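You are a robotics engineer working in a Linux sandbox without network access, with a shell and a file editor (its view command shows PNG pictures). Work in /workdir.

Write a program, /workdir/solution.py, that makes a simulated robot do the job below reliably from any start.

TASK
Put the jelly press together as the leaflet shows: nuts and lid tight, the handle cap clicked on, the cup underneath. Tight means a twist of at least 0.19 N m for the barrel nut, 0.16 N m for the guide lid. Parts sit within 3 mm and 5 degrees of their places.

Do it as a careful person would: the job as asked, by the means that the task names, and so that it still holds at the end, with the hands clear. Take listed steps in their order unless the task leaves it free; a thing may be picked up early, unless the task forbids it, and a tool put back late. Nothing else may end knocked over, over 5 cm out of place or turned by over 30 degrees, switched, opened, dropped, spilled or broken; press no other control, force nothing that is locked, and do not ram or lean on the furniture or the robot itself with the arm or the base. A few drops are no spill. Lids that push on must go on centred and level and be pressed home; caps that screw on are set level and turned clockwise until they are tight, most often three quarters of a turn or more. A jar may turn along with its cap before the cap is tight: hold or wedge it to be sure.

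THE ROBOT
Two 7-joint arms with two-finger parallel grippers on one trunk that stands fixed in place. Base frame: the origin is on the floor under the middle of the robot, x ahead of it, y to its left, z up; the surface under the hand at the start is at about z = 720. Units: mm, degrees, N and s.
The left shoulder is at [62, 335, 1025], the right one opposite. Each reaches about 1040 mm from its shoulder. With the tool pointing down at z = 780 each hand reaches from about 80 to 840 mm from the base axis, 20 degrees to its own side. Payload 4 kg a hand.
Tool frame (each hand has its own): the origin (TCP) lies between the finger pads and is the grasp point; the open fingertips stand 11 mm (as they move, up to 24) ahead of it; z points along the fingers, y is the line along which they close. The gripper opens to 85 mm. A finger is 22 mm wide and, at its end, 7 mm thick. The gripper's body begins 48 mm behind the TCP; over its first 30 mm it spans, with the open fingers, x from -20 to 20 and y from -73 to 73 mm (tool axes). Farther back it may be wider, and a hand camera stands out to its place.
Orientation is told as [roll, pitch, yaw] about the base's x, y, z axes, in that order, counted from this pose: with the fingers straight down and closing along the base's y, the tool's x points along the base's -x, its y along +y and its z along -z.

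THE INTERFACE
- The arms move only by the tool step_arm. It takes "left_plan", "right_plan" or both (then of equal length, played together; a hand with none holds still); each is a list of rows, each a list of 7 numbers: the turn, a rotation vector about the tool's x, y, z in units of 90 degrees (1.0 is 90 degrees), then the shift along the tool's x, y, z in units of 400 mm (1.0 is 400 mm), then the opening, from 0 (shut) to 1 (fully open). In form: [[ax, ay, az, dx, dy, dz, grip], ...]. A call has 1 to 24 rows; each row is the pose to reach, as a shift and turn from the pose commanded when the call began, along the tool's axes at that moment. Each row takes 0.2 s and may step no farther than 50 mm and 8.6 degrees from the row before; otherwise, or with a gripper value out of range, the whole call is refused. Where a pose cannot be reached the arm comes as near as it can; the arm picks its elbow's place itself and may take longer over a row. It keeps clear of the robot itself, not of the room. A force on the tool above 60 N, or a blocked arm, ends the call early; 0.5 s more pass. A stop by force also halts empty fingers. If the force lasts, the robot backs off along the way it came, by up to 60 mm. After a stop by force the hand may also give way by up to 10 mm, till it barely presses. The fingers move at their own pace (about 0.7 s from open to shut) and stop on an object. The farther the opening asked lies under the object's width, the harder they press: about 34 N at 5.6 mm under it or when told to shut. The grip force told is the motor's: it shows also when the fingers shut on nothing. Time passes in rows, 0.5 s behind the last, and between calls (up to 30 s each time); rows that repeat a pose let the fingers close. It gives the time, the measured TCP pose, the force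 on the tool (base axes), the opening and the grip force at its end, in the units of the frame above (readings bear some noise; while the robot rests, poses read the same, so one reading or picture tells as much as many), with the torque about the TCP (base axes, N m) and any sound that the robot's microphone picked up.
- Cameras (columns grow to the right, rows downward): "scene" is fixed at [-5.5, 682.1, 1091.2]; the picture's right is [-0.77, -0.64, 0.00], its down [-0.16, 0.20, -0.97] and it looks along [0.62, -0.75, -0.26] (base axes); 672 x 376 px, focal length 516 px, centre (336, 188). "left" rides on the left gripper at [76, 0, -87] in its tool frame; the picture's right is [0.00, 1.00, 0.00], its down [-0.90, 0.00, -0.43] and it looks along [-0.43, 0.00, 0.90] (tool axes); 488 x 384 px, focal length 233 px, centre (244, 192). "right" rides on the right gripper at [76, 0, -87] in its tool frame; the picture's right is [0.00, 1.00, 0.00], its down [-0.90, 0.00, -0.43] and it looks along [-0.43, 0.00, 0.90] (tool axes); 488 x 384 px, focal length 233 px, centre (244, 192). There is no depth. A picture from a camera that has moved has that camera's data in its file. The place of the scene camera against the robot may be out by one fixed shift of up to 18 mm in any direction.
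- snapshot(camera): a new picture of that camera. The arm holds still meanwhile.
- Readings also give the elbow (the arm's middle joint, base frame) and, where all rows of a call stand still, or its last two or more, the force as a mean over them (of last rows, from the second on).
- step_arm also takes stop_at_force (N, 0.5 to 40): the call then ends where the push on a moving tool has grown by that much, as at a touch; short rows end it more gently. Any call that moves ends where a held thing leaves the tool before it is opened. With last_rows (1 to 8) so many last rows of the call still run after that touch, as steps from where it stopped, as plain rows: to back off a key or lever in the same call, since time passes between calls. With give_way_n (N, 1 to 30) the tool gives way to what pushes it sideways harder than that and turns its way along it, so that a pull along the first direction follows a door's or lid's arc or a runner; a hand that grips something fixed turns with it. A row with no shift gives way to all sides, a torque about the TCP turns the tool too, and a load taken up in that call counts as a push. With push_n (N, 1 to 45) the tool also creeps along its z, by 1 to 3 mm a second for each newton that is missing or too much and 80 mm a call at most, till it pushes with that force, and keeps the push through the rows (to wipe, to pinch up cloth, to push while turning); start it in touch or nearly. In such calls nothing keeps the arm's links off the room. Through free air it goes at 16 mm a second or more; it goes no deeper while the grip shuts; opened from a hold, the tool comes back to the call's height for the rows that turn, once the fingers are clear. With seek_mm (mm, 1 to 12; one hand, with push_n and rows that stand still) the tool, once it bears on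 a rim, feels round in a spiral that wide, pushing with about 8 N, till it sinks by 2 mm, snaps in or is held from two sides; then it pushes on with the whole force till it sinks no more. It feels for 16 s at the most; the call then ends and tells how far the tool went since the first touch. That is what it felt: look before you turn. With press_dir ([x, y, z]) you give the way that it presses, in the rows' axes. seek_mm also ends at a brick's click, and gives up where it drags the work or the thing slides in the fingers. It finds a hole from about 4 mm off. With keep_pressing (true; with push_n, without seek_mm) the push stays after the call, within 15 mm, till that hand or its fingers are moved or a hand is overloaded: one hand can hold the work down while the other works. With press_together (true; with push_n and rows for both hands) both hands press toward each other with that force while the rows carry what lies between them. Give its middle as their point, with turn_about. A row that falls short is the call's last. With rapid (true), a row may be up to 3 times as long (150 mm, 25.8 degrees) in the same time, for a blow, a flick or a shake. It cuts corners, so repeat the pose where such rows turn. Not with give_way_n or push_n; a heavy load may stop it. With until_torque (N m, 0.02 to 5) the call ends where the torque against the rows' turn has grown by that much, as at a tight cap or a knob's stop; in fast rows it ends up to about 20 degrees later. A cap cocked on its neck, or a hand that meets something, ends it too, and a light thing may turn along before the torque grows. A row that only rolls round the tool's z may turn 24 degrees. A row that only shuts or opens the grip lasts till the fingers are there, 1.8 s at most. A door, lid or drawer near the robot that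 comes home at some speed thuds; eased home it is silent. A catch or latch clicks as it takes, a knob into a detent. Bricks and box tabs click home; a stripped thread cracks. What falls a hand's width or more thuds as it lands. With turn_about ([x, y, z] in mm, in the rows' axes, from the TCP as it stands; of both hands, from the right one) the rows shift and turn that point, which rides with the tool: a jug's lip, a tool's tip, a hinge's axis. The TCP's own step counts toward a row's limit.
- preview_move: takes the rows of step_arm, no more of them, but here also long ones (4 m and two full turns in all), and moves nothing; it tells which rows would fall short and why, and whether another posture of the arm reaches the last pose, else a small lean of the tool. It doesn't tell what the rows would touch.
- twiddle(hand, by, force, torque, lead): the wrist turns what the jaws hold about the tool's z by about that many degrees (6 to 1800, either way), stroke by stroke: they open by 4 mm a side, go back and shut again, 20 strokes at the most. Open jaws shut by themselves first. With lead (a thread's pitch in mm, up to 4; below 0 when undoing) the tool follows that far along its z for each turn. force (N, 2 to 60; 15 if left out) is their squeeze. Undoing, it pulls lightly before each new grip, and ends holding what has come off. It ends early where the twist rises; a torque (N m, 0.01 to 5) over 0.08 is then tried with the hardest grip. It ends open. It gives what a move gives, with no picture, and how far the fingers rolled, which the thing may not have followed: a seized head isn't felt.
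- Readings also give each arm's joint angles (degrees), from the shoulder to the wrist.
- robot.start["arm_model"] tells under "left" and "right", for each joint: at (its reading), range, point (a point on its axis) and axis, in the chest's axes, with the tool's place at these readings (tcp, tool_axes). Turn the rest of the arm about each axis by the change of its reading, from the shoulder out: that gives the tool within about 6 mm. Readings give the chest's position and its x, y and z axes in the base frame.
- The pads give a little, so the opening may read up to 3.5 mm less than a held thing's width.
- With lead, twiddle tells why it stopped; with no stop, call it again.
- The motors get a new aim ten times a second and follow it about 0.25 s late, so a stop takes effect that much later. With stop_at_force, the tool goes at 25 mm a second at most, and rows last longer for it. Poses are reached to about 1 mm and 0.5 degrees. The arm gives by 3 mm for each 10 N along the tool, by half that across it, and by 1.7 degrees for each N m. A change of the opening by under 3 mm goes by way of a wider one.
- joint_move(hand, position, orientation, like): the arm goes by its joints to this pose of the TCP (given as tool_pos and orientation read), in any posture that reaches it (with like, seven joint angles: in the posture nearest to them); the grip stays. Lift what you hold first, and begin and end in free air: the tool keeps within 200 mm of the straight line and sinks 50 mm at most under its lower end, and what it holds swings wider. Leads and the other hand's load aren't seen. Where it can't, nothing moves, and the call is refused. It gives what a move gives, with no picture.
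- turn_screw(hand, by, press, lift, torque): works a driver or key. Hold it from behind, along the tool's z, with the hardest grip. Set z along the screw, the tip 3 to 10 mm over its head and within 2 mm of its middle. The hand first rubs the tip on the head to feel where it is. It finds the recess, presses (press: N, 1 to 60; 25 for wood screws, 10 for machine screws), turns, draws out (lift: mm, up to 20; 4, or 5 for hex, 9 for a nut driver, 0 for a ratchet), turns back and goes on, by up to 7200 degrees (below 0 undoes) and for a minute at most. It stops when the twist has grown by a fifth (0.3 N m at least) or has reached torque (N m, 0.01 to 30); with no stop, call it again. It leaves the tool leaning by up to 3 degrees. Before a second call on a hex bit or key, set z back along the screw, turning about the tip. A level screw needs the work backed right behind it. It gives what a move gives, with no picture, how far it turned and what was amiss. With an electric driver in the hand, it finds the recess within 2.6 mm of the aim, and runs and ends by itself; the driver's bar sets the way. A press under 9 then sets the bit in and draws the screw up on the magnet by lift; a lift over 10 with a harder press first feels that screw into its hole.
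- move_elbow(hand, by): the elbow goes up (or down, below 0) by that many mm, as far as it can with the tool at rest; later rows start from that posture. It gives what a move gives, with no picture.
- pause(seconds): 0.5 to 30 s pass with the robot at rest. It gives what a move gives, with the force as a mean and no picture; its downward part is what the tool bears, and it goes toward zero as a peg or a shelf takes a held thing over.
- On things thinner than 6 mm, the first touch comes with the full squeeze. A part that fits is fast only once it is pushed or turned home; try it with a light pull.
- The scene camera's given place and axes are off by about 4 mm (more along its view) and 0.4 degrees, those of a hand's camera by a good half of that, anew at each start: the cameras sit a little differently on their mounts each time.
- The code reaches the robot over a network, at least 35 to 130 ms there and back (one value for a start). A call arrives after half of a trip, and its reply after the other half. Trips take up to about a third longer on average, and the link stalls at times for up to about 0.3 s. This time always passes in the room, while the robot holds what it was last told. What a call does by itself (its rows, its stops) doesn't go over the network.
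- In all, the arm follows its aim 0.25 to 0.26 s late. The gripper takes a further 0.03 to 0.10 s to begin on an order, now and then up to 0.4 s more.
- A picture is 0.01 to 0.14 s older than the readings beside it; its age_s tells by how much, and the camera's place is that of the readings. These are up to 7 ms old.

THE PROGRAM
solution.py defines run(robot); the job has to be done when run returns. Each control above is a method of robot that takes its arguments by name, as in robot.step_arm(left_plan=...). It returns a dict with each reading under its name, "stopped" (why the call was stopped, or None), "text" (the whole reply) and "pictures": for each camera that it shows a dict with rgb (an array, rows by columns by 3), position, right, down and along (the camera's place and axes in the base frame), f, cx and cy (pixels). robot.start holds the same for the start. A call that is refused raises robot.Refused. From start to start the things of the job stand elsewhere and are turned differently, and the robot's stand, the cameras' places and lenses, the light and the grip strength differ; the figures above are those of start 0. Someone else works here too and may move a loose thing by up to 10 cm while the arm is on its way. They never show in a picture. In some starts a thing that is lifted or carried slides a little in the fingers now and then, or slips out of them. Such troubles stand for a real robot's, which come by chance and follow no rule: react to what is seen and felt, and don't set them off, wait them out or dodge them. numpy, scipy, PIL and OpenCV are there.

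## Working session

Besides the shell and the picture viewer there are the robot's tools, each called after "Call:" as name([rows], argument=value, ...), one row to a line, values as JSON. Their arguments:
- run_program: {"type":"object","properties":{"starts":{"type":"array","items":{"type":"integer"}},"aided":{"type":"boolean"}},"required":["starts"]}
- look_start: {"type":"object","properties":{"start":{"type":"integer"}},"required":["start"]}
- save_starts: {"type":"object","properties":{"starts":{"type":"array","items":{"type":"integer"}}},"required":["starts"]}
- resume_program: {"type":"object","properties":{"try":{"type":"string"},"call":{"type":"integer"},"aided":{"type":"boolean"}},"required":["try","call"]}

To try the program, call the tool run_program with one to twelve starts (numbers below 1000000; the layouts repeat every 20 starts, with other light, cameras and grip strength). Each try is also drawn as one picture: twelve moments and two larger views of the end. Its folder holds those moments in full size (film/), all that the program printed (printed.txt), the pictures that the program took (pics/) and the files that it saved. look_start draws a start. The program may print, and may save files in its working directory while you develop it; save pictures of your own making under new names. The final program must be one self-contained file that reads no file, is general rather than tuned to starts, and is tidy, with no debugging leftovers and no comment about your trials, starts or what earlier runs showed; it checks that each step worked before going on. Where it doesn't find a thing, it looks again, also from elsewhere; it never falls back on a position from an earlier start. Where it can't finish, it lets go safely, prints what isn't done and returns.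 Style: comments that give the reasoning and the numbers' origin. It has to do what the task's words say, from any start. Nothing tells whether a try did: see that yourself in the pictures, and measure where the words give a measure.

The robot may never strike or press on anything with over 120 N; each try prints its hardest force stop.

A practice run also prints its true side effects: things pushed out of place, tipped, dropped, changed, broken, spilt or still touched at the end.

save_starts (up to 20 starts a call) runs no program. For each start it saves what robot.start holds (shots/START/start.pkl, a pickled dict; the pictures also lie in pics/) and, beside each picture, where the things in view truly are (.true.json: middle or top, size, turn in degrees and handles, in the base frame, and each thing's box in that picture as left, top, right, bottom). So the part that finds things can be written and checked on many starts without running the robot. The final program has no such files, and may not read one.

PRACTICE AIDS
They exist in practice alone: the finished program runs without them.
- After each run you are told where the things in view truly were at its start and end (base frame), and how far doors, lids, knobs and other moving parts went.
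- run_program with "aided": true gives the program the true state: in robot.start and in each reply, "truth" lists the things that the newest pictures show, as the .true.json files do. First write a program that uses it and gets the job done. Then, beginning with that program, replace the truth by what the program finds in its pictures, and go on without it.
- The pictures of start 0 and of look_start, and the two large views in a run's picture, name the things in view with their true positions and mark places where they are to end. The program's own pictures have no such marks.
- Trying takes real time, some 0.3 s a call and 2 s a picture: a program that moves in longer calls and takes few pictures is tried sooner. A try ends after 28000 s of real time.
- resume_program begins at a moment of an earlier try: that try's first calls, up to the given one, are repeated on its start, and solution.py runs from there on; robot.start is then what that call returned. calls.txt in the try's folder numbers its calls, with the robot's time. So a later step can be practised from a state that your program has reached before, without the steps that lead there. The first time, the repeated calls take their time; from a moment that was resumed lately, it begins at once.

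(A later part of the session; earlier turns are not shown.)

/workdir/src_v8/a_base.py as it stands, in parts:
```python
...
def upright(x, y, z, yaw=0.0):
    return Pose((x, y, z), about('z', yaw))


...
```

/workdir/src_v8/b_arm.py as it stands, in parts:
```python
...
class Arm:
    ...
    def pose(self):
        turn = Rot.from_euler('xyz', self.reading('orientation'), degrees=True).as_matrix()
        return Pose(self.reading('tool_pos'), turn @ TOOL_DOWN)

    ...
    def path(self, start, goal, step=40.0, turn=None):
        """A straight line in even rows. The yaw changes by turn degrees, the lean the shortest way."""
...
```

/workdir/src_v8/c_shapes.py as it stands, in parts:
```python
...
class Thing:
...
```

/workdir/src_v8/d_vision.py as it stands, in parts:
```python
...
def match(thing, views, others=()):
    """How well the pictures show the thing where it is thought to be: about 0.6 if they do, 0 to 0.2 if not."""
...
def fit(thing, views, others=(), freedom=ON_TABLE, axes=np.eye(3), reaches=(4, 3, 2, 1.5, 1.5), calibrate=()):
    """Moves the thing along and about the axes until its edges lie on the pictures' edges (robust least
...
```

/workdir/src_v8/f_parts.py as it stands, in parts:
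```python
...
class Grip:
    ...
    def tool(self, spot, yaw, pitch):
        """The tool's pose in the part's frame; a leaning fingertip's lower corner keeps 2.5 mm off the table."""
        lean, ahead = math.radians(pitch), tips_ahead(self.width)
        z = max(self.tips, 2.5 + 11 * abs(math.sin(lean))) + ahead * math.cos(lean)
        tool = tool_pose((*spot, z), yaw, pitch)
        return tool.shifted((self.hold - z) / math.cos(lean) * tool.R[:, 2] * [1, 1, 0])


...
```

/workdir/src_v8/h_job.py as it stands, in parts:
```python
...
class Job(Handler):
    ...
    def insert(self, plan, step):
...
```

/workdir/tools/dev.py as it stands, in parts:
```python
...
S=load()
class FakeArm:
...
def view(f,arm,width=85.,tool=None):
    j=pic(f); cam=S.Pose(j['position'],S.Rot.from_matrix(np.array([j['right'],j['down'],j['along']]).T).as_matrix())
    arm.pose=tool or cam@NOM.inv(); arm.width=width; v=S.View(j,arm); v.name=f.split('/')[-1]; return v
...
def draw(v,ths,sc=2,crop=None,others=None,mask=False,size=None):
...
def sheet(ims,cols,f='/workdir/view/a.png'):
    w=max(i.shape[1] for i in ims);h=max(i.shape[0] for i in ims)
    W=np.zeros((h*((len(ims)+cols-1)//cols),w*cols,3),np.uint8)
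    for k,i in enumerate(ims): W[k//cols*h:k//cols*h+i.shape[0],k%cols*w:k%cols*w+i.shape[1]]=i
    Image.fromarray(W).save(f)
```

```bash
cd /workdir && cat src/a_base.py src/b_arm.py; cat tools/dev.py
```

```text
"""Puts the jelly press together in the leaflet's order: barrel, nuts, basket, plunger, lid, bar, cap, cup.

The hands' cameras find the stand and the parts by fitting the edges of simple solids to several pictures. For each
part a planner picks the arm, the hold and the way. The part is lowered by touch and then looked at in its place; nuts
and lid are screwed down to a set twist, and the cap is pressed until it is heard to click. A part that has been moved
or has slipped is searched for, and stood up again if it has fallen over.

Units are mm, degrees, N and N m; poses are in the base frame unless it says otherwise.
"""
import itertools
import math
from dataclasses import dataclass

import cv2
import numpy as np
from scipy.ndimage import gaussian_filter
from scipy.spatial.transform import Rotation as Rot

UP = np.array([0.0, 0.0, 1.0])
TOOL_DOWN = np.diag([-1.0, 1.0, -1.0])      # the tool's axes at orientation [0, 0, 0]
CAMERA_AT = np.array([76.0, 0.0, -87.0])    # the hand camera, in the tool frame
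TABLE_Z = 720.0                             # as the task gives it; refined on the stand
WRIST_BACK = 309.5                          # wrist centre behind the TCP (arm model)
UPPER_ARM, FOREARM = 421.0, 314.5
REACH = (270.0, 728.0)                      # shoulder to wrist: 245 folded, 735 stretched
FULL_OPEN = 85.0
MARGIN = 18                                 # by which hand and load pass other things on their way


class Trouble(Exception):
    """A step did not work; the message says what was seen or felt."""


def wrap(angle):
    return (angle + 180.0) % 360.0 - 180.0


def about(axis, degrees):
    return Rot.from_euler(axis, degrees, degrees=True).as_matrix()


def norm(v):
    return float(np.linalg.norm(v))


def unit(v):
    return v / norm(v)


class Pose:
    """A rigid frame: p is its origin and the columns of R are its axes."""

    def __init__(self, p=(0, 0, 0), R=np.eye(3)):
        self.p, self.R = np.array(p, float), np.array(R, float)

    def __matmul__(self, other):
        return Pose(self.out(other.p), self.R @ other.R)

    def inv(self):
        return Pose(-self.p @ self.R, self.R.T)

    def out(self, points):
        return np.asarray(points) @ self.R.T + self.p

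    def into(self, points):
        return (np.asarray(points) - self.p) @ self.R

    def shifted(self, d):
        return Pose(self.p + d, self.R)

    def raised(self, dz):
        return self.shifted(dz * UP)

    def at_height(self, z):
        return self.raised(z - self.p[2])

    def angle_to(self, other):
        return math.degrees(Rot.from_matrix(self.R.T @ other.R).magnitude())

    @property
    def yaw(self):
        return math.degrees(math.atan2(-self.R[0, 1], self.R[1, 1]))


def upright(x, y, z, yaw=0.0):
    return Pose((x, y, z), about('z', yaw))


def tool_pose(p, yaw, pitch=0.0):
    """The tool pointing down; a pitch above 0 leans the wrist away from the camera's side."""
    return Pose(p, about('z', yaw) @ about('y', pitch) @ TOOL_DOWN)


def blend(a, b, t):
    turn = Rot.from_matrix(a.R.T @ b.R).as_rotvec()
    return Pose(a.p + t * (b.p - a.p), a.R @ Rot.from_rotvec(t * turn).as_matrix())


# ---------------------------------------------------------------- the arms

class Link:
    """The robot's calls, and the readings that came back last."""

    def __init__(self, robot):
        self.robot, self.last, self.heard = robot, robot.start, ''

    def call(self, name, **arguments):
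        try:
            reply = getattr(self.robot, name)(**arguments)
        except self.robot.Refused as refusal:
            raise Trouble(f'{name} was refused: {refusal}') from None
        if 'left_tool_pos' in reply:
            self.last = reply
        self.heard += ' ' + str(reply.get('heard') or '')
        if reply.get('heard'): note('  HEARD', reply['heard'])  #D
        return reply


class Arm:
    def __init__(self, link, side):
        self.link, self.side = link, side
        self.sign = 1 if side == 'left' else -1
        start = link.robot.start
        chest = Pose(start['chest position'], np.array(start['chest axes']).T)
        self.shoulder = chest.out(start['arm_model'][side]['point'][1])
        self.opening = min(FULL_OPEN, self.width)
        self.aim = self.pose            # where the controller is believed to aim: rows count from it
        self.camera_at = self.pose.into(start['pictures'][side]['position'])
        self.mount = np.zeros(6)        # the camera's error on its mount (mm, degrees)

    def reading(self, name):
        return np.array(self.link.last[f'{self.side}_{name}'], float)

    @property
    def pose(self):
        turn = Rot.from_euler('xyz', self.reading('orientation'), degrees=True).as_matrix()
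        return Pose(self.reading('tool_pos'), turn @ TOOL_DOWN)

    @property
    def width(self):
        return float(self.reading('gripper_width'))

    def wrist(self, pose):
        return pose.p - WRIST_BACK * pose.R[:, 2] - self.shoulder

    def stretch(self, pose):
        return norm(self.wrist(pose))

    def bearing(self, pose):
        x, y, _ = self.wrist(pose)
        return math.degrees(math.atan2(y, x))

    def roll_at(self, pose):
        """How far the last joint is turned clockwise with the elbow up; it ends where the yaw is the arm's bearing."""
        return wrap(self.bearing(pose) + 180.0 - pose.yaw)

    @property
    def roll(self):
        return self.sign * self.reading('joint angles')[6]

    @property
    def twisted(self):
        """Whether the shoulder or the wrist has flipped over, so that a joint there works near its end."""
        joints = self.reading('joint angles')
        return min(joints[1], joints[5]) < 0 or max(abs(joints[0]), abs(joints[4])) > 120

    def reaches(self, pose):
        """The wrist also has to keep off the other arm's shoulder."""
        return REACH[0] < self.stretch(pose) < REACH[1] and norm(self.wrist(pose) + [0, 2 * self.shoulder[1], 0]) > 190

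    def strain(self, pose):
        """Grows toward the end of the reach and of the roll, and where the wrist would have to bend backward."""
        x, y, z = self.wrist(pose)
        stretch, level = math.hypot(x, y, z), math.hypot(x, y)
        at_wrist = math.acos((stretch ** 2 + FOREARM ** 2 - UPPER_ARM ** 2) / (2 * stretch * FOREARM))
        forearm = math.asin(z / stretch) - at_wrist
        bend = math.sin(forearm) * (x * pose.R[0, 2] + y * pose.R[1, 2]) / level - math.cos(forearm) * pose.R[2, 2]
        return max(0, stretch - 660) / 30 + max(0, abs(self.roll_at(pose)) - 135) / 20 + max(0, 0.3 - bend) * 8

    def effort(self, poses):
        """The cost of going through the poses: the worst strain, the rolling, and the way to the first two."""
        rolls = [self.roll] + [self.roll_at(pose) for pose in poses]
        way = np.diff([pose.p for pose in (self.aim, *poses[:2])], axis=0)
        return max(map(self.strain, poses)) + np.abs(np.diff(rolls)).sum() / 300 + sum(map(norm, way)) / 600

    def within_reach(self, pose, reach=REACH[1] - 8):
        """The pose, drawn level toward the shoulder as far as is needed."""
        wrist = self.wrist(pose)
        room = math.sqrt(max(reach ** 2 - wrist[2] ** 2, 1))
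        return pose.shifted(min(0, room / norm(wrist[:2]) - 1) * wrist * [1, 1, 0])

    def rows(self, poses, opening):
        rows, turn = [], np.zeros(3)
        for pose in poses:
            step = self.aim.inv() @ pose
            short = Rot.from_matrix(step.R).as_rotvec(degrees=True)
            turn = min(short, short * (1 - 360 / max(norm(short), 1e-6)), key=lambda way_round: norm(way_round - turn))
            rows.append([float(v) for v in (*turn / 90.0, *step.p / 400.0, opening / FULL_OPEN)])
        return rows

    def follow_up(self, target, reply):
        """After a call the aim is its last row, unless a stop or a short row reset it to the tool."""
        here = self.pose
        lost = reply['stopped'] or norm(here.p - target.p) > 3.0 or here.angle_to(target) > 1.5
        self.aim = here if lost else blend(target, here, 0.3)

    def play(self, poses, opening=None, **options):
        """Goes through the poses, a row each; returns why it stopped early, or None."""
        self.opening = self.opening if opening is None else opening
        poses, again = list(poses), False
        while poses:
            chunk, at = [], self.aim
            while poses and len(chunk) < 24:
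                rows = math.ceil(max(norm(poses[0].p - at.p) / 48, at.angle_to(poses[0]) / 8.4))     # a row's limits
                at = poses.pop(0) if rows <= 1 else blend(at, poses[0], 1 / rows)
                chunk.append(at)
            reply = self.link.call('step_arm', **{self.side + '_plan': self.rows(chunk, self.opening)}, **options)
            self.follow_up(at, reply)
            if reply['stopped']:
                return reply['stopped']
            if norm(self.pose.p - at.p) > 7 or self.pose.angle_to(at) > 4:
                note('SHORT', self.pose.p, at.p.round(), round(self.pose.angle_to(at)), self.reading('joint angles'), [l for l in reply['text'].splitlines() if 'reach' in l])  #D
                if again:
                    return 'the arm fell short'
                poses, again = [at] + poses, True       # the aim may only have been off, as after a push
        return None

    def path(self, start, goal, step=40.0, turn=None):
        """A straight line in even rows. The yaw changes by turn degrees, the lean the shortest way."""
        turn = wrap(goal.yaw - start.yaw) if turn is None else turn
        level = Pose(goal.p, about('z', -turn) @ goal.R)
        count = math.ceil(max(1, norm(goal.p - start.p) / step, math.hypot(turn, start.angle_to(level)) / 7.5))
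        poses = []
        for t in np.arange(1, count + 1) / count:
            pose = blend(start, level, t)
            poses.append(Pose(pose.p, about('z', t * turn) @ pose.R))
        return poses

    def way_round(self, start, goal):
        """How far the yaw has to turn between the poses for the last joint to stay within its range."""
        roll = self.roll_at(start)
        if start is self.aim:
            roll = self.roll + wrap(roll - self.roll)
        return wrap(self.bearing(goal) - self.bearing(start)) + roll - self.roll_at(goal)

    def route(self, line, body, floor, lift_needed):
        """The line, raised as is needed and so that the body keeps floor mm off the table. It rises and sinks once."""
        rows_apart = np.abs(np.subtract.outer(np.arange(len(line)), np.arange(len(line))))
        for early in (0, 1):        # in the end it rises a row early, as the arm cuts corners
            under = np.array([pose.out(body)[:, 2].min() for pose in line])
            lift = np.maximum(lift_needed(line), TABLE_Z + floor - under)
            z = np.array([pose.p[2] for pose in line]) + np.maximum(lift, 0)
            z = np.minimum(np.maximum.accumulate(z), np.maximum.accumulate(z[::-1])[::-1])
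            z = (z - 25.0 * np.maximum(rows_apart - early, 0)).max(1)
            line = [pose.at_height(height) for pose, height in zip(line, z)]
            line[1:-1] = map(self.within_reach, line[1:-1])
        return line

    def previews(self, *legs):
        """Whether the robot itself finds the legs in reach, one after the other."""
        count = 24 // len(legs)
        poses = [leg[i] for leg in legs for i in np.unique(np.linspace(0, len(leg) - 1, count).round().astype(int))]
        try:
            reply = self.link.call('preview_move', **{self.side + '_plan': self.rows(poses, self.opening)})
        except Trouble:
            note('preview refused')  #D
            return False
        if 'fall short' in reply['text']: note('preview', re.sub(r'(, \d+)+ ', ' ', reply['text'])[:130])  #D
        return 'fall short' not in reply['text']

    def move(self, goal, step=40.0, opening=None, **options):
        return self.play(self.path(self.aim, goal, step), opening, **options)

    def come_down(self, goal, step):
        """Goes level to above the goal, then down to it unless it touches something."""
        return self.move(goal.at_height(self.aim.p[2])) or self.move(goal, step, stop_at_force=5)

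    def follow(self, route, opening=None):
        """Rises to a route's start, straight up as far as the arm stretches, and goes along it."""
        rise = [self.within_reach(pose, REACH[1] + 5) for pose in self.path(self.aim, route[0], 22)]
        return self.play(rise) or self.play(route[1:], opening)

    def untwist(self, goal):
        """Goes to a pose high in free air by the joints, into the posture with the elbow up and ahead."""
        like = [-self.sign * self.bearing(goal), 15, 0, 85, 0, 80, self.sign * self.roll_at(goal)]
        self.link.call('joint_move', hand=self.side, position=goal.p.tolist(), like=like,
                       orientation=Rot.from_matrix(goal.R @ TOOL_DOWN).as_euler('xyz', degrees=True).tolist())
        self.aim = self.pose
        note('untwisted', self.side, self.pose.p, self.reading('joint angles'))  #D

    def settle(self, goal):
        """Works off what is left of the pose error, at half gain since the joints stick a little."""
        for _ in range(4):
            here = self.pose
            if norm((goal.p - here.p)[:2]) < 0.4 and here.angle_to(goal) < 0.5:
                return
            half = blend(here, goal, 0.5)
            self.move(Pose(self.aim.p + half.p - here.p, half.R @ here.R.T @ self.aim.R))

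    def grip(self, opening):
        self.play([self.aim], opening)

    def spin(self, degrees, pitch, **options):
        """Rolls the tool clockwise along a thread; rows that only roll may turn 24 degrees."""
        count = math.ceil(abs(degrees) / 23.5)
        poses = [self.aim @ upright(0, 0, pitch * turn / 360, turn) for turn in np.linspace(0, degrees, count + 1)[1:]]
        rows = [[0, 0, turn / 90, 0, 0, pitch * turn / 360 / 400, self.opening / FULL_OPEN]
                for turn in np.linspace(0, degrees, count + 1)[1:].tolist()]
        reply = self.link.call('step_arm', **{self.side + '_plan': rows}, **options)
        self.follow_up(poses[-1], reply)
        return reply['stopped']

    def twiddle(self, degrees, pitch, **options):
        reply = self.link.call('twiddle', hand=self.side, by=float(degrees), lead=pitch, **options)
        self.aim, self.opening = self.pose, self.width
        note('  twiddle', reply['stopped'], reply.get('fingers rolled'), reply.get('heard'))  #D
        return reply['stopped'] or ''

    def press(self, force, **options):
        """Creeps straight down until it pushes with the force."""
        reply = self.link.call('step_arm', **{self.side + '_plan': self.rows([self.aim] * 10, self.opening)},
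                               push_n=force, press_dir=(-UP @ self.aim.R).tolist(), **options)
        self.aim = self.pose
        note('press', force, options, self.reading('wrist_force'), reply['stopped'], {k: v for k, v in reply.items() if not k.startswith(('left', 'right', 'chest', 'text', 'pictures', 'truth'))})  #D
        return reply['stopped']
import sys,glob,json,pickle,re,time,types
import numpy as np, cv2
from PIL import Image
np.set_printoptions(suppress=True,linewidth=200)
def load(parts='abcdefghijz'):
    m=types.ModuleType('sol'); sys.modules['sol']=m; src=''.join(open(f).read() for f in sorted(glob.glob('/workdir/'+__import__('os').environ.get('SRC','src')+'/*.py')) if f.split('/')[-1][0] in parts)
    exec(compile(src,'sol','exec'),m.__dict__); return m
S=load()
class FakeArm:
    def __init__(s,side): s.side=side; s.mount=np.zeros(6); s.camera_at=np.array([75.7,0,-87.4]); s.width=85.; s.pose=None
NOM=S.Pose((75.6,0,-87.3),np.array([[0,1,0],[-.9028,0,-.43],[-.43,0,.9028]]).T)
def pic(f):
    j=json.load(open(f[:-4]+'.json')); j['rgb']=np.array(Image.open(f).convert('RGB')); return j
def view(f,arm,width=85.,tool=None):
    j=pic(f); cam=S.Pose(j['position'],S.Rot.from_matrix(np.array([j['right'],j['down'],j['along']]).T).as_matrix())
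    arm.pose=tool or cam@NOM.inv(); arm.width=width; v=S.View(j,arm); v.name=f.split('/')[-1]; return v
KIND={'press stand':'stand','catch cup':'cup','press barrel':'barrel','pierced basket':'basket','plunger':'plunger','handle bar':'bar','barrel nut':'nut','guide lid':'lid','handle cap':'cap'}
def things(truth):
    out=[]
    for t in truth:
        if t['name'] in KIND:
            k=KIND[t['name']]; P=S.upright(*t['centre'][:2],t['foot_top_z'][0],t['yaw'])
            P=S.Pose(P.out({'stand':(0,-10,0),'cup':(0,26.7,0)}.get(k,(0,0,0))),P.R)
            if not any(o.kind==k and S.norm(o.pose.p-P.p)<5 for o in out): out.append(S.Thing(k,P))
    return out
def survey(s,run='011'):
    d=f'/workdir/runs/{run}_start{s}'; arms={k:FakeArm(k) for k in('left','right')}
    L=[l for l in open(d+'/log.txt') if l.startswith(('far','near','ring'))]
    fs=[f for f in sorted(glob.glob(d+'/pics/*.png')) if '000_' not in f]; V=[]
    for l,f in zip(L,fs):
        a=[np.array(x.split(),float) for x in re.findall(r'\[(.*?)\]',l)]
        V.append(view(f,arms[l.split()[1]],tool=S.Pose(a[0],S.Rot.from_euler('xyz',a[1],degrees=True).as_matrix()@S.TOOL_DOWN)))
    return V,arms,pickle.load(open(d+'/truth.pkl','rb'))
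STARTS=[0,1,3,5,9,11,12,13,14,16,18,19]
def draw(v,ths,sc=2,crop=None,others=None,mask=False,size=None):
    uvs=[v.outline(t,ths if others is None else others)[1] for t in ths]; uv=np.vstack(uvs)
    lo,hi=np.array([0,0]),np.array([488,384])
    if crop and len(uv): lo=np.maximum(uv.min(0)-crop,0).astype(int);hi=np.minimum(uv.max(0)+crop,hi).astype(int)
    if size: sc=size/max(hi-lo)
    im=(255*(v.rgb/255.)**.7)
    if mask: im[...,2]+=(1-v.free)*70
    im=cv2.resize(im.clip(0,255).astype('u1')[lo[1]:hi[1],lo[0]:hi[0]],None,fx=sc,fy=sc,interpolation=cv2.INTER_CUBIC)
    for p in (uv-lo+.5)*sc-.5: cv2.circle(im,(int(round(p[0])),int(round(p[1]))),1,(255,0,255),-1)
    return np.ascontiguousarray(im[::-1,::-1])
def sheet(ims,cols,f='/workdir/view/a.png'):
    w=max(i.shape[1] for i in ims);h=max(i.shape[0] for i in ims)
    W=np.zeros((h*((len(ims)+cols-1)//cols),w*cols,3),np.uint8)
    for k,i in enumerate(ims): W[k//cols*h:k//cols*h+i.shape[0],k%cols*w:k%cols*w+i.shape[1]]=i
    Image.fromarray(W).save(f)
```

```bash
cd /workdir && cat src/c_shapes.py src/f_parts.py
```

```text
# ---------------------------------------------------------------- the shapes of the things and of the hand

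class Shape:
    """Solids in a thing's own frame: ('rod', x, y, r, z0, z1) along z, ('bore', ...) cut out, and
    ('box', x0, x1, y0, y1, z0, z1). Those under plain take up room but have no edges worth fitting.
    A dark thing shows nothing but its silhouette."""

    def __init__(self, *solids, plain=(), dark=False):
        self.drawn, self.solids, self.dark = solids, solids + tuple(plain), dark
        points = np.vstack([self.edges(s, None)[0] for s in self.solids])
        self.low, self.high = points.min(0), points.max(0)
        self.middle = (self.low + self.high) / 2
        self.radius = float(np.linalg.norm(points - self.middle, axis=1).max())
        self.points = points
        inside = np.random.default_rng(0).uniform(self.low, self.high, (3000, 3))
        self.core = inside[self.distance(inside, filled=True) < -1.5][:150]

    def distance(self, points, filled=False):
        """Signed distance from the surface, below 0 inside."""
        x, y, z = np.moveaxis(points, -1, 0)
        nearest = np.full(x.shape, np.inf)
        for kind, *s in self.solids:
            gaps = [np.maximum(s[-2] - z, z - s[-1])]
            if kind == 'box':
                gaps += [np.maximum(s[0] - x, x - s[1]), np.maximum(s[2] - y, y - s[3])]
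            else:
                gaps += [np.hypot(x - s[0], y - s[1]) - s[2]]
            if kind != 'bore':
                outside = np.sqrt(sum(np.maximum(g, 0) ** 2 for g in gaps))
                nearest = np.minimum(nearest, outside + np.minimum(np.maximum.reduce(gaps), 0))
            elif not filled:
                nearest = np.maximum(nearest, -np.maximum(gaps[0] - 1, gaps[1]))
        return nearest

    @staticmethod
    def edges(solid, eye):
        """Points about 3.5 mm apart on a solid's edges and on its outline from the eye, with their directions."""
        kind, *s = solid
        points, directions = [], []

        def line(a, b):
            a, b = np.array(a, float), np.array(b, float)
            count = min(30, max(2, round(norm(b - a) / 3.5)))
            points.append(a + np.outer((np.arange(count) + 0.5) / count, b - a))
            directions.append(np.tile((b - a) / norm(b - a), (count, 1)))

        if kind == 'box':
            for a, b in itertools.combinations(itertools.product(s[0:2], s[2:4], s[4:6]), 2):
                if sum(p != q for p, q in zip(a, b)) == 1:
                    line(a, b)
        else:
            x, y, r, z0, z1 = s
            a = np.linspace(0, 2 * np.pi, max(12, 4 * round(r / 1.8)), endpoint=False)
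            for z in (z0, z1):
                points.append(np.c_[x + r * np.cos(a), y + r * np.sin(a), np.full(len(a), z)])
                directions.append(np.c_[-np.sin(a), np.cos(a), 0 * a])
            if kind == 'rod':
                sides = np.arange(4) * np.pi / 2
                if eye is not None:
                    half = math.acos(r / max(r, math.hypot(eye[0] - x, eye[1] - y)))
                    sides = math.atan2(eye[1] - y, eye[0] - x) + np.array([-half, half])
                for b in sides:
                    foot = (x + r * math.cos(b), y + r * math.sin(b))
                    line((*foot, z0), (*foot, z1))
        return np.vstack(points), np.vstack(directions)

    def hides(self, points, eye):
        """Which of the points have this shape between them and the eye."""
        rays = eye - points
        rays /= np.linalg.norm(rays, axis=1)[:, None]
        to_middle = self.middle - points
        along = (to_middle * rays).sum(1)
        near = (np.linalg.norm(to_middle - along[:, None] * rays, axis=1) < self.radius) & (along > -self.radius)
        steps = np.r_[np.arange(0, 8, 0.7), np.arange(8, 2 * self.radius + 8, 2.0)]
        steps = np.maximum(along[near] - self.radius, 0)[:, None] + steps
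        hidden = np.zeros(len(points), bool)
        hidden[near] = (self.distance(points[near, None] + steps[..., None] * rays[near, None]) < -0.3).any(1)
        return hidden

    def outline(self, eye):
        """The edge points that can be seen from the eye, and their directions."""
        points, directions = (np.vstack(part) for part in zip(*(self.edges(s, eye) for s in self.drawn)))
        seen = ~self.hides(points, eye)
        if self.dark:
            # On the silhouette, the way on behind the point is free too. Corners blur, so they are left out.
            rays = points - eye
            seen &= ~self.hides(points, points + rays)
            seen &= np.abs((rays * directions).sum(1)) < 0.8 * np.linalg.norm(rays, axis=1)
        return points[seen], directions[seen]


# Sizes in mm, from close pictures: an edge stands where it shows, at the foot of its bevel. The stand's origin
# is on the table under its hole, with x along the studs and -y to its front; a part's is under its axis.
STUD_X, BASE_TOP, PLATE_TOP, LID_TOP = 65.0, 14.0, 97.0, 146.0
SHAPES = {
    'stand': Shape(('box', -85, 85, -64.8, 85, 4.3, 11.7), ('box', -82, 82, -33.9, 78.1, 87.3, 96.4),
                   ('bore', 0, 0, 25.7, 87.3, 96.4),
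                   plain=[('box', -30, 30, 58, 78, 12, 87),
                          ('rod', -STUD_X, 0, 3, 96.4, 119), ('rod', STUD_X, 0, 3, 96.4, 119)]),
    'barrel': Shape(('rod', 0, 0, 24.4, 0, 59.3), ('bore', 0, 0, 22.4, 2.5, 59.3), ('bore', 0, 0, 19.5, 0, 2.5),
                    ('box', 23.5, 77, -8.4, 8.4, 26, 29.7), ('bore', STUD_X, 0, 3.4, 26, 29.7),
                    ('box', -77, -23.5, -8.4, 8.4, 26, 29.7), ('bore', -STUD_X, 0, 3.4, 26, 29.7)),
    'nut': Shape(('rod', 0, 0, 12.15, 5.4, 15.3), ('rod', 0, 0, 6.3, 0.2, 5.4), ('bore', 0, 0, 3.1, 0.2, 15.3)),
    'basket': Shape(('rod', 0, 0, 21.05, 1.3, 67.3), ('bore', 0, 0, 19.7, 3, 67.3)),
    'plunger': Shape(('rod', 0, 0, 18.25, 1.8, 15.4), ('rod', 0, 0, 4.8, 15.4, 105), ('rod', 0, 0, 3.3, 105, 128)),
    'lid': Shape(('rod', 0, 0, 28.85, 0.5, 24), ('rod', 0, 0, 10.8, 24, 31.5), ('bore', 0, 0, 5.2, 20, 31.5),
                 ('bore', 0, 0, 25.5, 0.5, 20)),
    'bar': Shape(('box', -44.9, 44.9, -9, 9, 0.2, 13.5), ('bore', 0, 0, 3.5, 0.2, 13.5)),
    'cap': Shape(('rod', 0, 0, 9.6, 0.6, 13), plain=[('rod', 0, 0, 5, 13, 15.5)], dark=True),
    'cup': Shape(('rod', 0, 0, 28.4, 1.2, 41.5), ('bore', 0, 0, 25.3, 3, 41.5),
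                 ('box', -6.3, 6.3, -81.1, -27.8, 27.6, 38.6)),
}

# The turn after which a thing looks the same; the others are round.
REPEATS = {'stand': 360, 'cup': 360, 'barrel': 180, 'bar': 180}

# How a part can come to rest after a fall: its lean from upright, and its turn about its own axis. An ear, the handle
# or the rod's tip then touches the table; the lid or a nut may also rest on its boss and rim, the bar stand on end.
FALLEN = {'barrel': ((90, 0), (90, 12), (90, -12), (180, 0)), 'cup': ((90, 74), (90, -74), (180, 0)),
          'plunger': ((90, 0), (97.5, 0)), 'lid': ((90, 0), (158, 0), (180, 0)), 'bar': ((90, 0), (90, 90)),
          'nut': ((41.5, 0), (90, 0), (180, 0)), 'basket': ((90, 0), (180, 0)), 'cap': ((90, 0), (180, 0))}


def resting(kind, R, x, y, level=TABLE_Z):
    """The pose with these axes in which the thing rests on the level with its middle over x and y."""
    shape = SHAPES[kind]
    under = 0 if R[2, 2] > 0.999 else (shape.points @ R[2]).min()
    return Pose((x, y, level - under) - R @ shape.middle * [1, 1, 0], R)


class Thing:
    def __init__(self, kind, pose=None, shape=None):
        self.kind, self.pose, self.shape = kind, pose, shape or SHAPES[kind]

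    @property
    def middle(self):
        return self.pose.out(self.shape.middle)

    @property
    def lowest(self):
        return self.pose.out(self.shape.points)[:, 2].min()

    @property
    def fallen(self):
        return self.pose.R[2, 2] < 0.999

    def gap(self, points):
        return self.shape.distance(self.pose.into(points), filled=True)

    def hides(self, points, eye):
        return self.shape.hides(self.pose.into(points), self.pose.into(eye))

    def overlaps(self, other):
        """Whether much of its bulk would lie inside the other thing. A hollow part may well cover a small one."""
        return (other.gap(self.pose.out(self.shape.core)) < 0).mean() > 0.15


def tips_ahead(opening):
    """The fingertips swing on 57 mm links: 11 mm ahead of the TCP when open, 25 when shut."""
    return 11.0 + math.sqrt(57.15 ** 2 - (37.7 - (FULL_OPEN - opening) / 2) ** 2) - 43.0


def finger_pieces(opening):
    """The corners of the pads, the links and the palm as convex pieces in the tool frame."""
    half, tip = opening / 2, tips_ahead(min(opening, FULL_OPEN))
    pad = [(half, tip), (half + 7, tip), (half + 12.5, tip - 5), (half + 13, tip - 28), (half, tip - 38)]
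    outer = [(half + 2, tip - 30), (half + 18, tip - 28), (half + 32, tip - 38),
             (63 + half / 4, -70), (60, -90), (30, -80)]
    inner = [(half + 1, tip - 37), (half + 14, tip - 37), (24, -62), (7, -62)]
    palm = [(0, -48), (17, -48), (42, -72), (42, -90), (0, -90)]
    return [np.array([(x, side * y, z) for y, z in outline for x in (-depth, depth)])
            for outline, depth in ((pad, 11), (outer, 14), (inner, 20), (palm, 20)) for side in (-1, 1)]


# Behind the fingers, as one hand's camera sees the other hand: wrist, cable box, camera, its stalk, sensor bar.
HAND_BACK = Shape(('rod', 0, 0, 38, -150, -90), ('rod', 0, 0, 40, -260, -150), ('rod', 0, 0, 55, -365, -260),
                  ('box', -55, -30, -19, 19, -118, -76), ('box', 64, 101, -15, 15, -113, -76),
                  ('box', 38, 70, -5, 5, -124, -99), ('box', 37, 83, -47, 47, -160, -131))


def hand_points(opening):
    """Points over the hand's surface, in the tool frame."""
    points = [HAND_BACK.points[::2]]
    for corners in finger_pieces(opening):
        ring = corners.reshape(-1, 2, 3)
        rim = np.vstack([np.linspace(a, b, 1 + math.ceil(norm(b[0] - a[0]) / 9), endpoint=False)
                         for a, b in zip(ring, np.roll(ring, 1, axis=0))])
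        points += list(np.linspace(rim[:, 0], rim[:, 1], 4))      # so close that no ear of the barrel passes between
    return np.vstack(points)


# ---------------------------------------------------------------- how the parts are held, and where they go

@dataclass
class Grip:
    width: float            # what the gripper reads on it
    tips: float             # height of the fingertips on the part
    hold: float             # height of the middle of the pads' contact
    yaws: tuple = tuple(range(0, 360, 15))      # of the tool against the part
    spots: tuple = ((0, 0),)                    # where on the part it may be held, the best first

    def tool(self, spot, yaw, pitch):
        """The tool's pose in the part's frame; a leaning fingertip's lower corner keeps 2.5 mm off the table."""
        lean, ahead = math.radians(pitch), tips_ahead(self.width)
        z = max(self.tips, 2.5 + 11 * abs(math.sin(lean))) + ahead * math.cos(lean)
        tool = tool_pose((*spot, z), yaw, pitch)
        return tool.shifted((self.hold - z) / math.cos(lean) * tool.R[:, 2] * [1, 1, 0])


GRIPS = {
    # Above the ears, and across them so that the camera sees one.
    'barrel': Grip(50.1, 36.5, 48, yaws=tuple(half + off for half in (0, 180) for off in range(-45, 46, 15))),
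    'nut': Grip(24.1, 2.8, 10),
    # Only 9.5 mm of it stand out of the barrel, so it is held by its top and slides the last 7 mm.
    'basket': Grip(42.6, 51.5, 59),
    'plunger': Grip(10.0, 75, 90),
    # By the top of the rim: any deeper, and the palm would meet the plunger's rod.
    'lid': Grip(57.4, 12.2, 18),
    'bar': Grip(17.8, 2.5, 7, yaws=(0, 180), spots=((0, 0), (22, 0), (-22, 0))),
    'cap': Grip(19.9, 2.6, 7),
    'cup': Grip(14.2, 27.5, 33, yaws=(90, 270), spots=((0, -71),)),
}
PITCHES = (0, 10, -10, 20, -20, 30, -30)


@dataclass(eq=False)
class Hold:
    tool: Pose              # in the part's frame
    width: float
    cost: float = 0.0       # of using it rather than the plainest

    @property
    def opening(self):
        return self.width + 13.0


def upright_holds(kind, for_its_place=True):
    grip = GRIPS[kind]
    yaws, pitches, spots = grip.yaws, PITCHES, grip.spots
    if not for_its_place and kind == 'bar':
        spots += ((35, 0), (-35, 0))                    # its end may be all that stands clear
    if for_its_place and kind == 'cup':
        yaws, pitches = (90,), (-14, -8, -22, -30)      # camera outward and wrist leaning out, to pass the lid
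    if for_its_place and kind == 'lid':
        pitches = PITCHES[:5]                           # leaning farther, the links would meet the rod
    skew_cost = 1 / 60 if kind == 'barrel' else 0
    return [Hold(grip.tool(spot, yaw, pitch), grip.width,
                 abs(pitch - pitches[0]) / 8 + math.dist(spot, spots[0]) / 7 + skew_cost * abs(wrap(2 * yaw)))
            for spot, yaw, pitch in itertools.product(spots, yaws, pitches)]


def next_ups(part):
    """The directions in a fallen part that may come up next, a quarter turn nearer to upright. The bar is longer
    than the fingers open, so from its side it goes by way of standing on end; either face of it may be the top."""
    x, y, z = np.eye(3)
    up = part.pose.R[2]
    if part.kind == 'bar':
        return [x, -x] if abs(up[1]) > max(abs(up[2]), 0.1) else [way for way in (z, -z) if up @ way > -0.5]
    if up[2] > -0.5:
        return [z]
    if up[2] > -0.98:
        return [unit(up * [1, 1, 0])]
    return {'barrel': [y, -y], 'cup': [x, -x]}.get(part.kind) or [about('z', yaw) @ x for yaw in range(0, 360, 45)]


def fallen_holds(part, body, across, angle=0):
    """Holds on that piece of the part, closing along across, by which it can be turned by the angle about that
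    line, and the part's axes after that. The hand leans by about half of the turn one way to take the part
    and by the rest the other way to set it down, and stays off the table both times."""
    up = part.pose.R[2]
    before = resting(part.kind, part.pose.R, 0, 0, 0)
    after = resting(part.kind, part.pose.R @ Rot.from_rotvec(angle * across, degrees=True).as_matrix(), 0, 0, 0)
    if part.kind == 'bar':      # the pads have to lie flat on two of its sides
        across = max(np.vstack([np.eye(3)[1:], -np.eye(3)[1:]]), key=lambda side: side @ across)
    width = float(np.ptp(body.points @ across))
    axis = 0 if part.kind == 'bar' else 2
    spine = body.middle + np.outer(np.arange(body.low[axis], body.high[axis]) - body.middle[axis], np.eye(3)[axis])
    shut, opened, tip = hand_points(width), hand_points(width + 13), tips_ahead(width)
    centres = spine[np.abs((spine - body.middle) @ across) < 0.6]
    centres = centres[::math.ceil(len(centres) / 15)]
    holds, leans = [], angle / 2 + np.array([0, -8, 8, -16, 16] if angle else [0, -15, 15, -30, 30, -45, 45])
    for lean, side in itertools.product(leans, (1, -1)):
        ahead = Rot.from_rotvec(-lean * across, degrees=True).apply(unit((up @ across) * across - up))
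        R = np.array([np.cross(side * across, ahead), side * across, ahead]).T
        found = []
        for point, beyond, beside in itertools.product(centres, (0, 2, 4, 7, 11), (0, 5, -5)):
            tool = Pose(point + R @ (beside, 0, beyond - tip), R)
            x, _, z = tool.into(spine).T
            pinched = spine[(np.abs(x) < 11) & (z <= tip) & (z > tip - 30)]
            # The more of its length between the pads, and the nearer its middle, the better.
            if len(pinched) > min(9, len(spine) / 3):
                off_middle = norm(pinched.mean(0) - part.shape.core.mean(0))
                found.append((20 / len(pinched) + (off_middle + abs(beside) - beyond) / 20, tool))
        taken = []
        for cost, tool in sorted(found, key=lambda pair: pair[0]):
            # It may be let fall the last 2 mm; the open fingers must pass it both from above and away again.
            if all(norm(tool.p - p) > 14 for p in taken) and (before @ tool).out(shut)[:, 2].min() > 1.5 \
                    and (after @ tool).out(shut)[:, 2].min() > -2:
                rises = np.array([rise * pose.R[2] for pose in (before, after) for rise in range(0, 60, 6)])
                if part.shape.distance(tool.out(opened) + rises[:, None], filled=True).min() > 3:
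                    camera_under = R[:, 0] @ up < -0.35
                    holds.append(Hold(tool, width, cost + abs(lean - angle / 2) / 10 + 2 * camera_under))
                    taken.append(tool.p)
    return holds, after.R


def table_holds(part, turned=True):
    """The holds by which a part can be set down on the table, each list with the part's axes there."""
    if part.pose.R[2, 2] > 0.9:
        return [(upright_holds(part.kind, False), np.eye(3))]
    bodies = [Shape(solid) for solid in part.shape.drawn[:2 if part.kind == 'plunger' else 1]]      # head or rod
    up = part.pose.R[2]
    turns = [(unit(np.cross(way, up) + 1e-9), math.degrees(math.acos(min(1, way @ up)))) for way in next_ups(part)]
    if turned:
        return [fallen_holds(part, body, *turn) for body in bodies for turn in turns]
    # To get a part away from a wall as it lies, the fingers may also close aslant round it, or on a small one's ends.
    lines, lying = [across for across, _ in turns[:math.ceil(len(turns) / 2)]], abs(up[2]) < 0.2 and part.kind != 'bar'
    lines += [about('z', roll) @ lines[0] for roll in (-30, 30) if lying]
    ends = [fallen_holds(part, part.shape, UP)] if lying and part.kind in ('nut', 'cap') else []
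    return [fallen_holds(part, body, across) for across in lines for body in bodies] + ends


@dataclass
class Step:
    """Heights are those of the part's underside above the table, as felt by lowering it."""
    kind: str
    seat: float             # where it ends
    entry: float            # where it first meets what guides it
    x: float = 0.0
    thread: float = 0.0     # the pitch
    rests: float = None     # where it rests on the start of its thread or on its catch

    def ways(self, stand):
        """The ways in, each as poses of the part from above the entry to where it is lowered."""
        if self.kind == 'cup':
            # From the front or a side, between the rails' top (21.5) and the barrel's underside (72 less its own
            # 41.5), to 4 mm before the stop at the back. The front way starts so far out that the cup can come low.
            return [[stand @ upright(x, y, self.entry + 4), stand @ upright(0, -4, self.entry + 4)]
                    for x, y in ((0, -90), (122, -4), (-122, -4))]
        return [[stand @ upright(self.x, 0, self.entry + 3, yaw)] for yaw in range(0, 360, REPEATS.get(self.kind, 20))]

    def place(self, stand, height=None):
        return stand @ upright(self.x, 0, height or self.seat)


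# In the leaflet's order.
STEPS = [Step('barrel', 72, 98),
         Step('nut', 102, 119, -STUD_X, thread=1, rests=107.7),
         Step('nut', 102, 119, STUD_X, thread=1, rests=107.7),
         Step('basket', 74.5, 132),
         Step('plunger', 77.5, 141.5),
         Step('lid', 122, 206.5, thread=3, rests=127.8),
         Step('bar', 183, 206.5),
         Step('cap', 197.5, 206.5, rests=199),
         Step('cup', 14, 21.5)]
```

```bash
cd /workdir && export OMP_NUM_THREADS=1 OPENBLAS_NUM_THREADS=1 && cat > /tmp/a150.py <<'E'
import sys; sys.path.insert(0,'/workdir/tools')
from dev import *
d='/workdir/runs/032_start150/pics/'
arms={k:FakeArm(k) for k in('left','right')}
def V(n,w=85.): return view(d+n+'.png',arms[n.split('_')[1]],w)
ring=[V(n) for n in '028_right 032_right 035_right 039_right 047_left 051_left 054_left 058_left'.split()]
st=S.Thing('stand',S.upright(552,-23,720,-94))
S.fit(st,ring,reaches=(8,6,4,3,2,1.5),calibrate=list(arms.values()))
print('stand',st.pose.p.round(1),round(st.pose.yaw,2),S.match(st,ring),[a.mount.round(2) for a in arms.values()])
for n,w in (('063_left',63),('070_left',85),('073_left',85),('077_left',85),('083_left',85),('089_left',85),('093_left',85),('098_left',63),('108_left',50),('139_left',85),('142_left',85),('156_left',85),('165_left',63),('172_left',63),('177_left',50),('190_left',63),('210_right',24),('222_right',37),('318_right',37),('430_right',55)):
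    v=V(n,w); s=S.Thing('stand',st.pose); S.fit(s,[v],reaches=(6,4,3,2,1.5))
    print(n,'tool',v.tool.p.round(1),round(v.tool.yaw,1),'stand',s.pose.p.round(1),round(s.pose.yaw,2),round(S.match(s,[v]),2))
E
python3 /tmp/a150.py
```

```text
stand [551.1 -25.8 720. ] -92.88 0.6878912442951496 [array([ 0.54,  1.05,  1.3 ,  0.16,  0.46, -0.23]), array([-1.02,  0.68, -0.54, -0.04,  0.15, -0.17])]
063_left tool [547.9 135.5 891.7] -145.2 stand [551.7 -26.  720. ] -92.85 0.7
070_left tool [523.1 116.6 951.3] 37.3 stand [553. -26. 720.] -92.63 0.7
073_left tool [577.2 123.4 919.4] 157.6 stand [552.  -26.4 720. ] -92.9 0.69
077_left tool [544.3 163.8 950.9] -82.2 stand [552.  -26.2 720. ] -92.96 0.6
083_left tool [501.1 116.4 890.5] -0.2 stand [552.7 -26.4 720. ] -92.49 0.64
089_left tool [676.3 120.8 885.9] -180.0 stand [551.7 -26.5 720. ] -92.58 0.61
093_left tool [596.4 212.  887.1] -90.1 stand [552.2 -26.5 720. ] -93.12 0.59
098_left tool [596.8 115.2 891. ] -128.9 stand [552.  -26.3 720. ] -92.81 0.66
108_left tool [551.  -25.2 890. ] 131.7 stand [551.4 -25.4 720. ] -92.93 0.42
139_left tool [572.2  96.4 949.6] 37.6 stand [553.9 -24.7 720. ] -93.94 0.77
142_left tool [625.  104.4 920.1] 158.2 stand [553.2 -25.1 720. ] -94.19 0.61
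156_left tool [677.9 125.2 885.2] 179.9 stand [553.1 -24.8 720. ] -94.29 0.58
165_left tool [598.3 120.8 894.9] 132.6 stand [553.8 -24.7 720. ] -94.26 0.67
172_left tool [597.5 120.7 777.5] 132.8 stand [552.7 -24.5 720. ] -94.33 0.62
177_left tool [553.1 -23.7 890.6] 41.8 stand [552.4 -24.1 720. ] -94.17 0.61
190_left tool [555.8 -20.2 906.7] 44.8 stand [552.6 -24.  720. ] -94.25 0.52
210_right tool [560.3  40.  897.3] 130.4 stand [552.9 -24.7 720. ] -94.33 0.41
222_right tool [559.7  38.  910.5] 130.6 stand [552.6 -24.3 720. ] -94.32 0.39
318_right tool [549.2 -89.7 909.7] 125.3 stand [551.9 -24.3 720. ] -94.19 0.69
430_right tool [551.8 -21.2 931.6] -119.5 stand [551.7 -23.6 720. ] -94.25 0.45
```

```bash
cd /workdir && export OMP_NUM_THREADS=1 OPENBLAS_NUM_THREADS=1 && cat >> /tmp/a150.py <<'E'
print()
ims=[]
def best_barrel(v,p,yaws,freedom):
    out=[]
    for y in yaws:
        b=S.Thing('barrel',S.upright(*p,y)); S.fit(b,[v],freedom=freedom,reaches=(5,3,2,1.5)); out.append((S.match(b,[v]),b))
    return sorted(out,key=lambda t:-t[0])
for n,w in (('098_left',63),('103_left',63),('165_left',63),('172_left',63)):
    v=V(n,w); r=best_barrel(v,(597,118,720),range(-15,16,5),S.ON_TABLE)
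    print(n,'tool',v.tool.p.round(1),round(v.tool.yaw,1),[(round(m,2),b.pose.p[:2].round(1).tolist(),round(b.pose.yaw,1)) for m,b in r])
    ims.append(draw(v,[r[0][1]],sc=1.3))
for n in ('108_left','177_left'):
    v=V(n,50); p=v.tool.p-[0,0,57.5]
    r=best_barrel(v,p,range(-108,-77,5),(2,2,3,0,0,30))
    print(n,'tool',v.tool.p.round(1),round(v.tool.yaw,1),[(round(m,2),b.pose.p.round(1).tolist(),round(b.pose.yaw,1)) for m,b in r])
    ims.append(draw(v,[r[0][1]],sc=1.3))
sheet(ims,3)
v=V('190_left',63)
for y in (-94.2,-90,-86,-83):
    b=S.Thing('barrel',S.upright(552.6,-24.3,792,y)); m0=S.match(b,[v],[st]); S.fit(b,[v],[st],(0.3,0.3,0.3,0,0,10),reaches=(4,2.5,1.5)); print(y,round(m0,2),round(S.match(b,[v],[st]),2),round(b.pose.yaw,1))
E
python3 /tmp/a150.py | tail -11
```

```text
098_left tool [596.8 115.2 891. ] -128.9 [(0.63, [596.6, 116.2], 6.7), (0.63, [596.6, 116.2], 6.7), (0.42, [596.5, 116.1], -8.7), (0.41, [596.5, 116.1], -13.1), (0.4, [596.5, 116.1], -4.3), (0.39, [596.5, 116.2], 12.3), (0.39, [596.6, 116.2], 2.1)]
103_left tool [596.6 116.3 778. ] -128.6 [(0.63, [596.5, 116.1], 6.8), (0.55, [596.3, 116.4], 8.2), (0.5, [596.5, 116.2], -3.8), (0.5, [596.5, 116.1], -9.0), (0.49, [596.5, 116.2], -12.1), (0.49, [596.4, 116.2], 1.2), (0.44, [596.3, 116.4], 17.0)]
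165_left tool [598.3 120.8 894.9] 132.6 [(0.57, [599.7, 119.3], -2.1), (0.57, [599.7, 119.3], -2.1), (0.42, [597.8, 119.6], 13.8), (0.4, [597.6, 119.6], 7.8), (0.4, [597.6, 119.6], -15.9), (0.39, [597.6, 119.6], 2.7), (0.36, [597.6, 119.3], -7.4)]
172_left tool [597.5 120.7 777.5] 132.8 [(0.58, [599.3, 119.1], -2.1), (0.55, [599.1, 118.9], -2.7), (0.47, [599.2, 118.8], 14.4), (0.47, [599.2, 118.8], 8.6), (0.45, [599.2, 118.8], 3.9), (0.43, [599.1, 118.7], -16.0), (0.42, [598.7, 118.6], -12.1)]
108_left tool [551.  -25.2 890. ] 131.7 [(0.55, [549.8, -24.7, 830.8], -93.4), (0.36, [550.1, -24.5, 830.7], -88.1), (0.36, [550.7, -24.1, 830.7], -109.1), (0.35, [550.9, -24.4, 831.0], -99.1), (0.35, [550.3, -24.3, 830.6], -104.4), (0.34, [550.7, -24.2, 830.8], -83.3), (0.29, [550.7, -24.8, 832.1], -77.8)]
177_left tool [553.1 -23.7 890.6] 41.8 [(0.47, [552.0, -24.3, 832.1], -88.2), (0.33, [552.8, -23.3, 830.0], -77.9), (0.33, [553.3, -23.7, 830.0], -91.7), (0.32, [553.2, -23.8, 830.3], -83.3), (0.3, [553.2, -23.8, 830.1], -108.4), (0.3, [553.2, -23.6, 829.7], -102.0), (0.29, [553.1, -24.0, 831.2], -98.6)]
-94.2 0.38 0.42 -93.3
-90 0.38 0.44 -87.8
-86 0.4 0.61 -82.8
-83 0.54 0.61 -82.8
```

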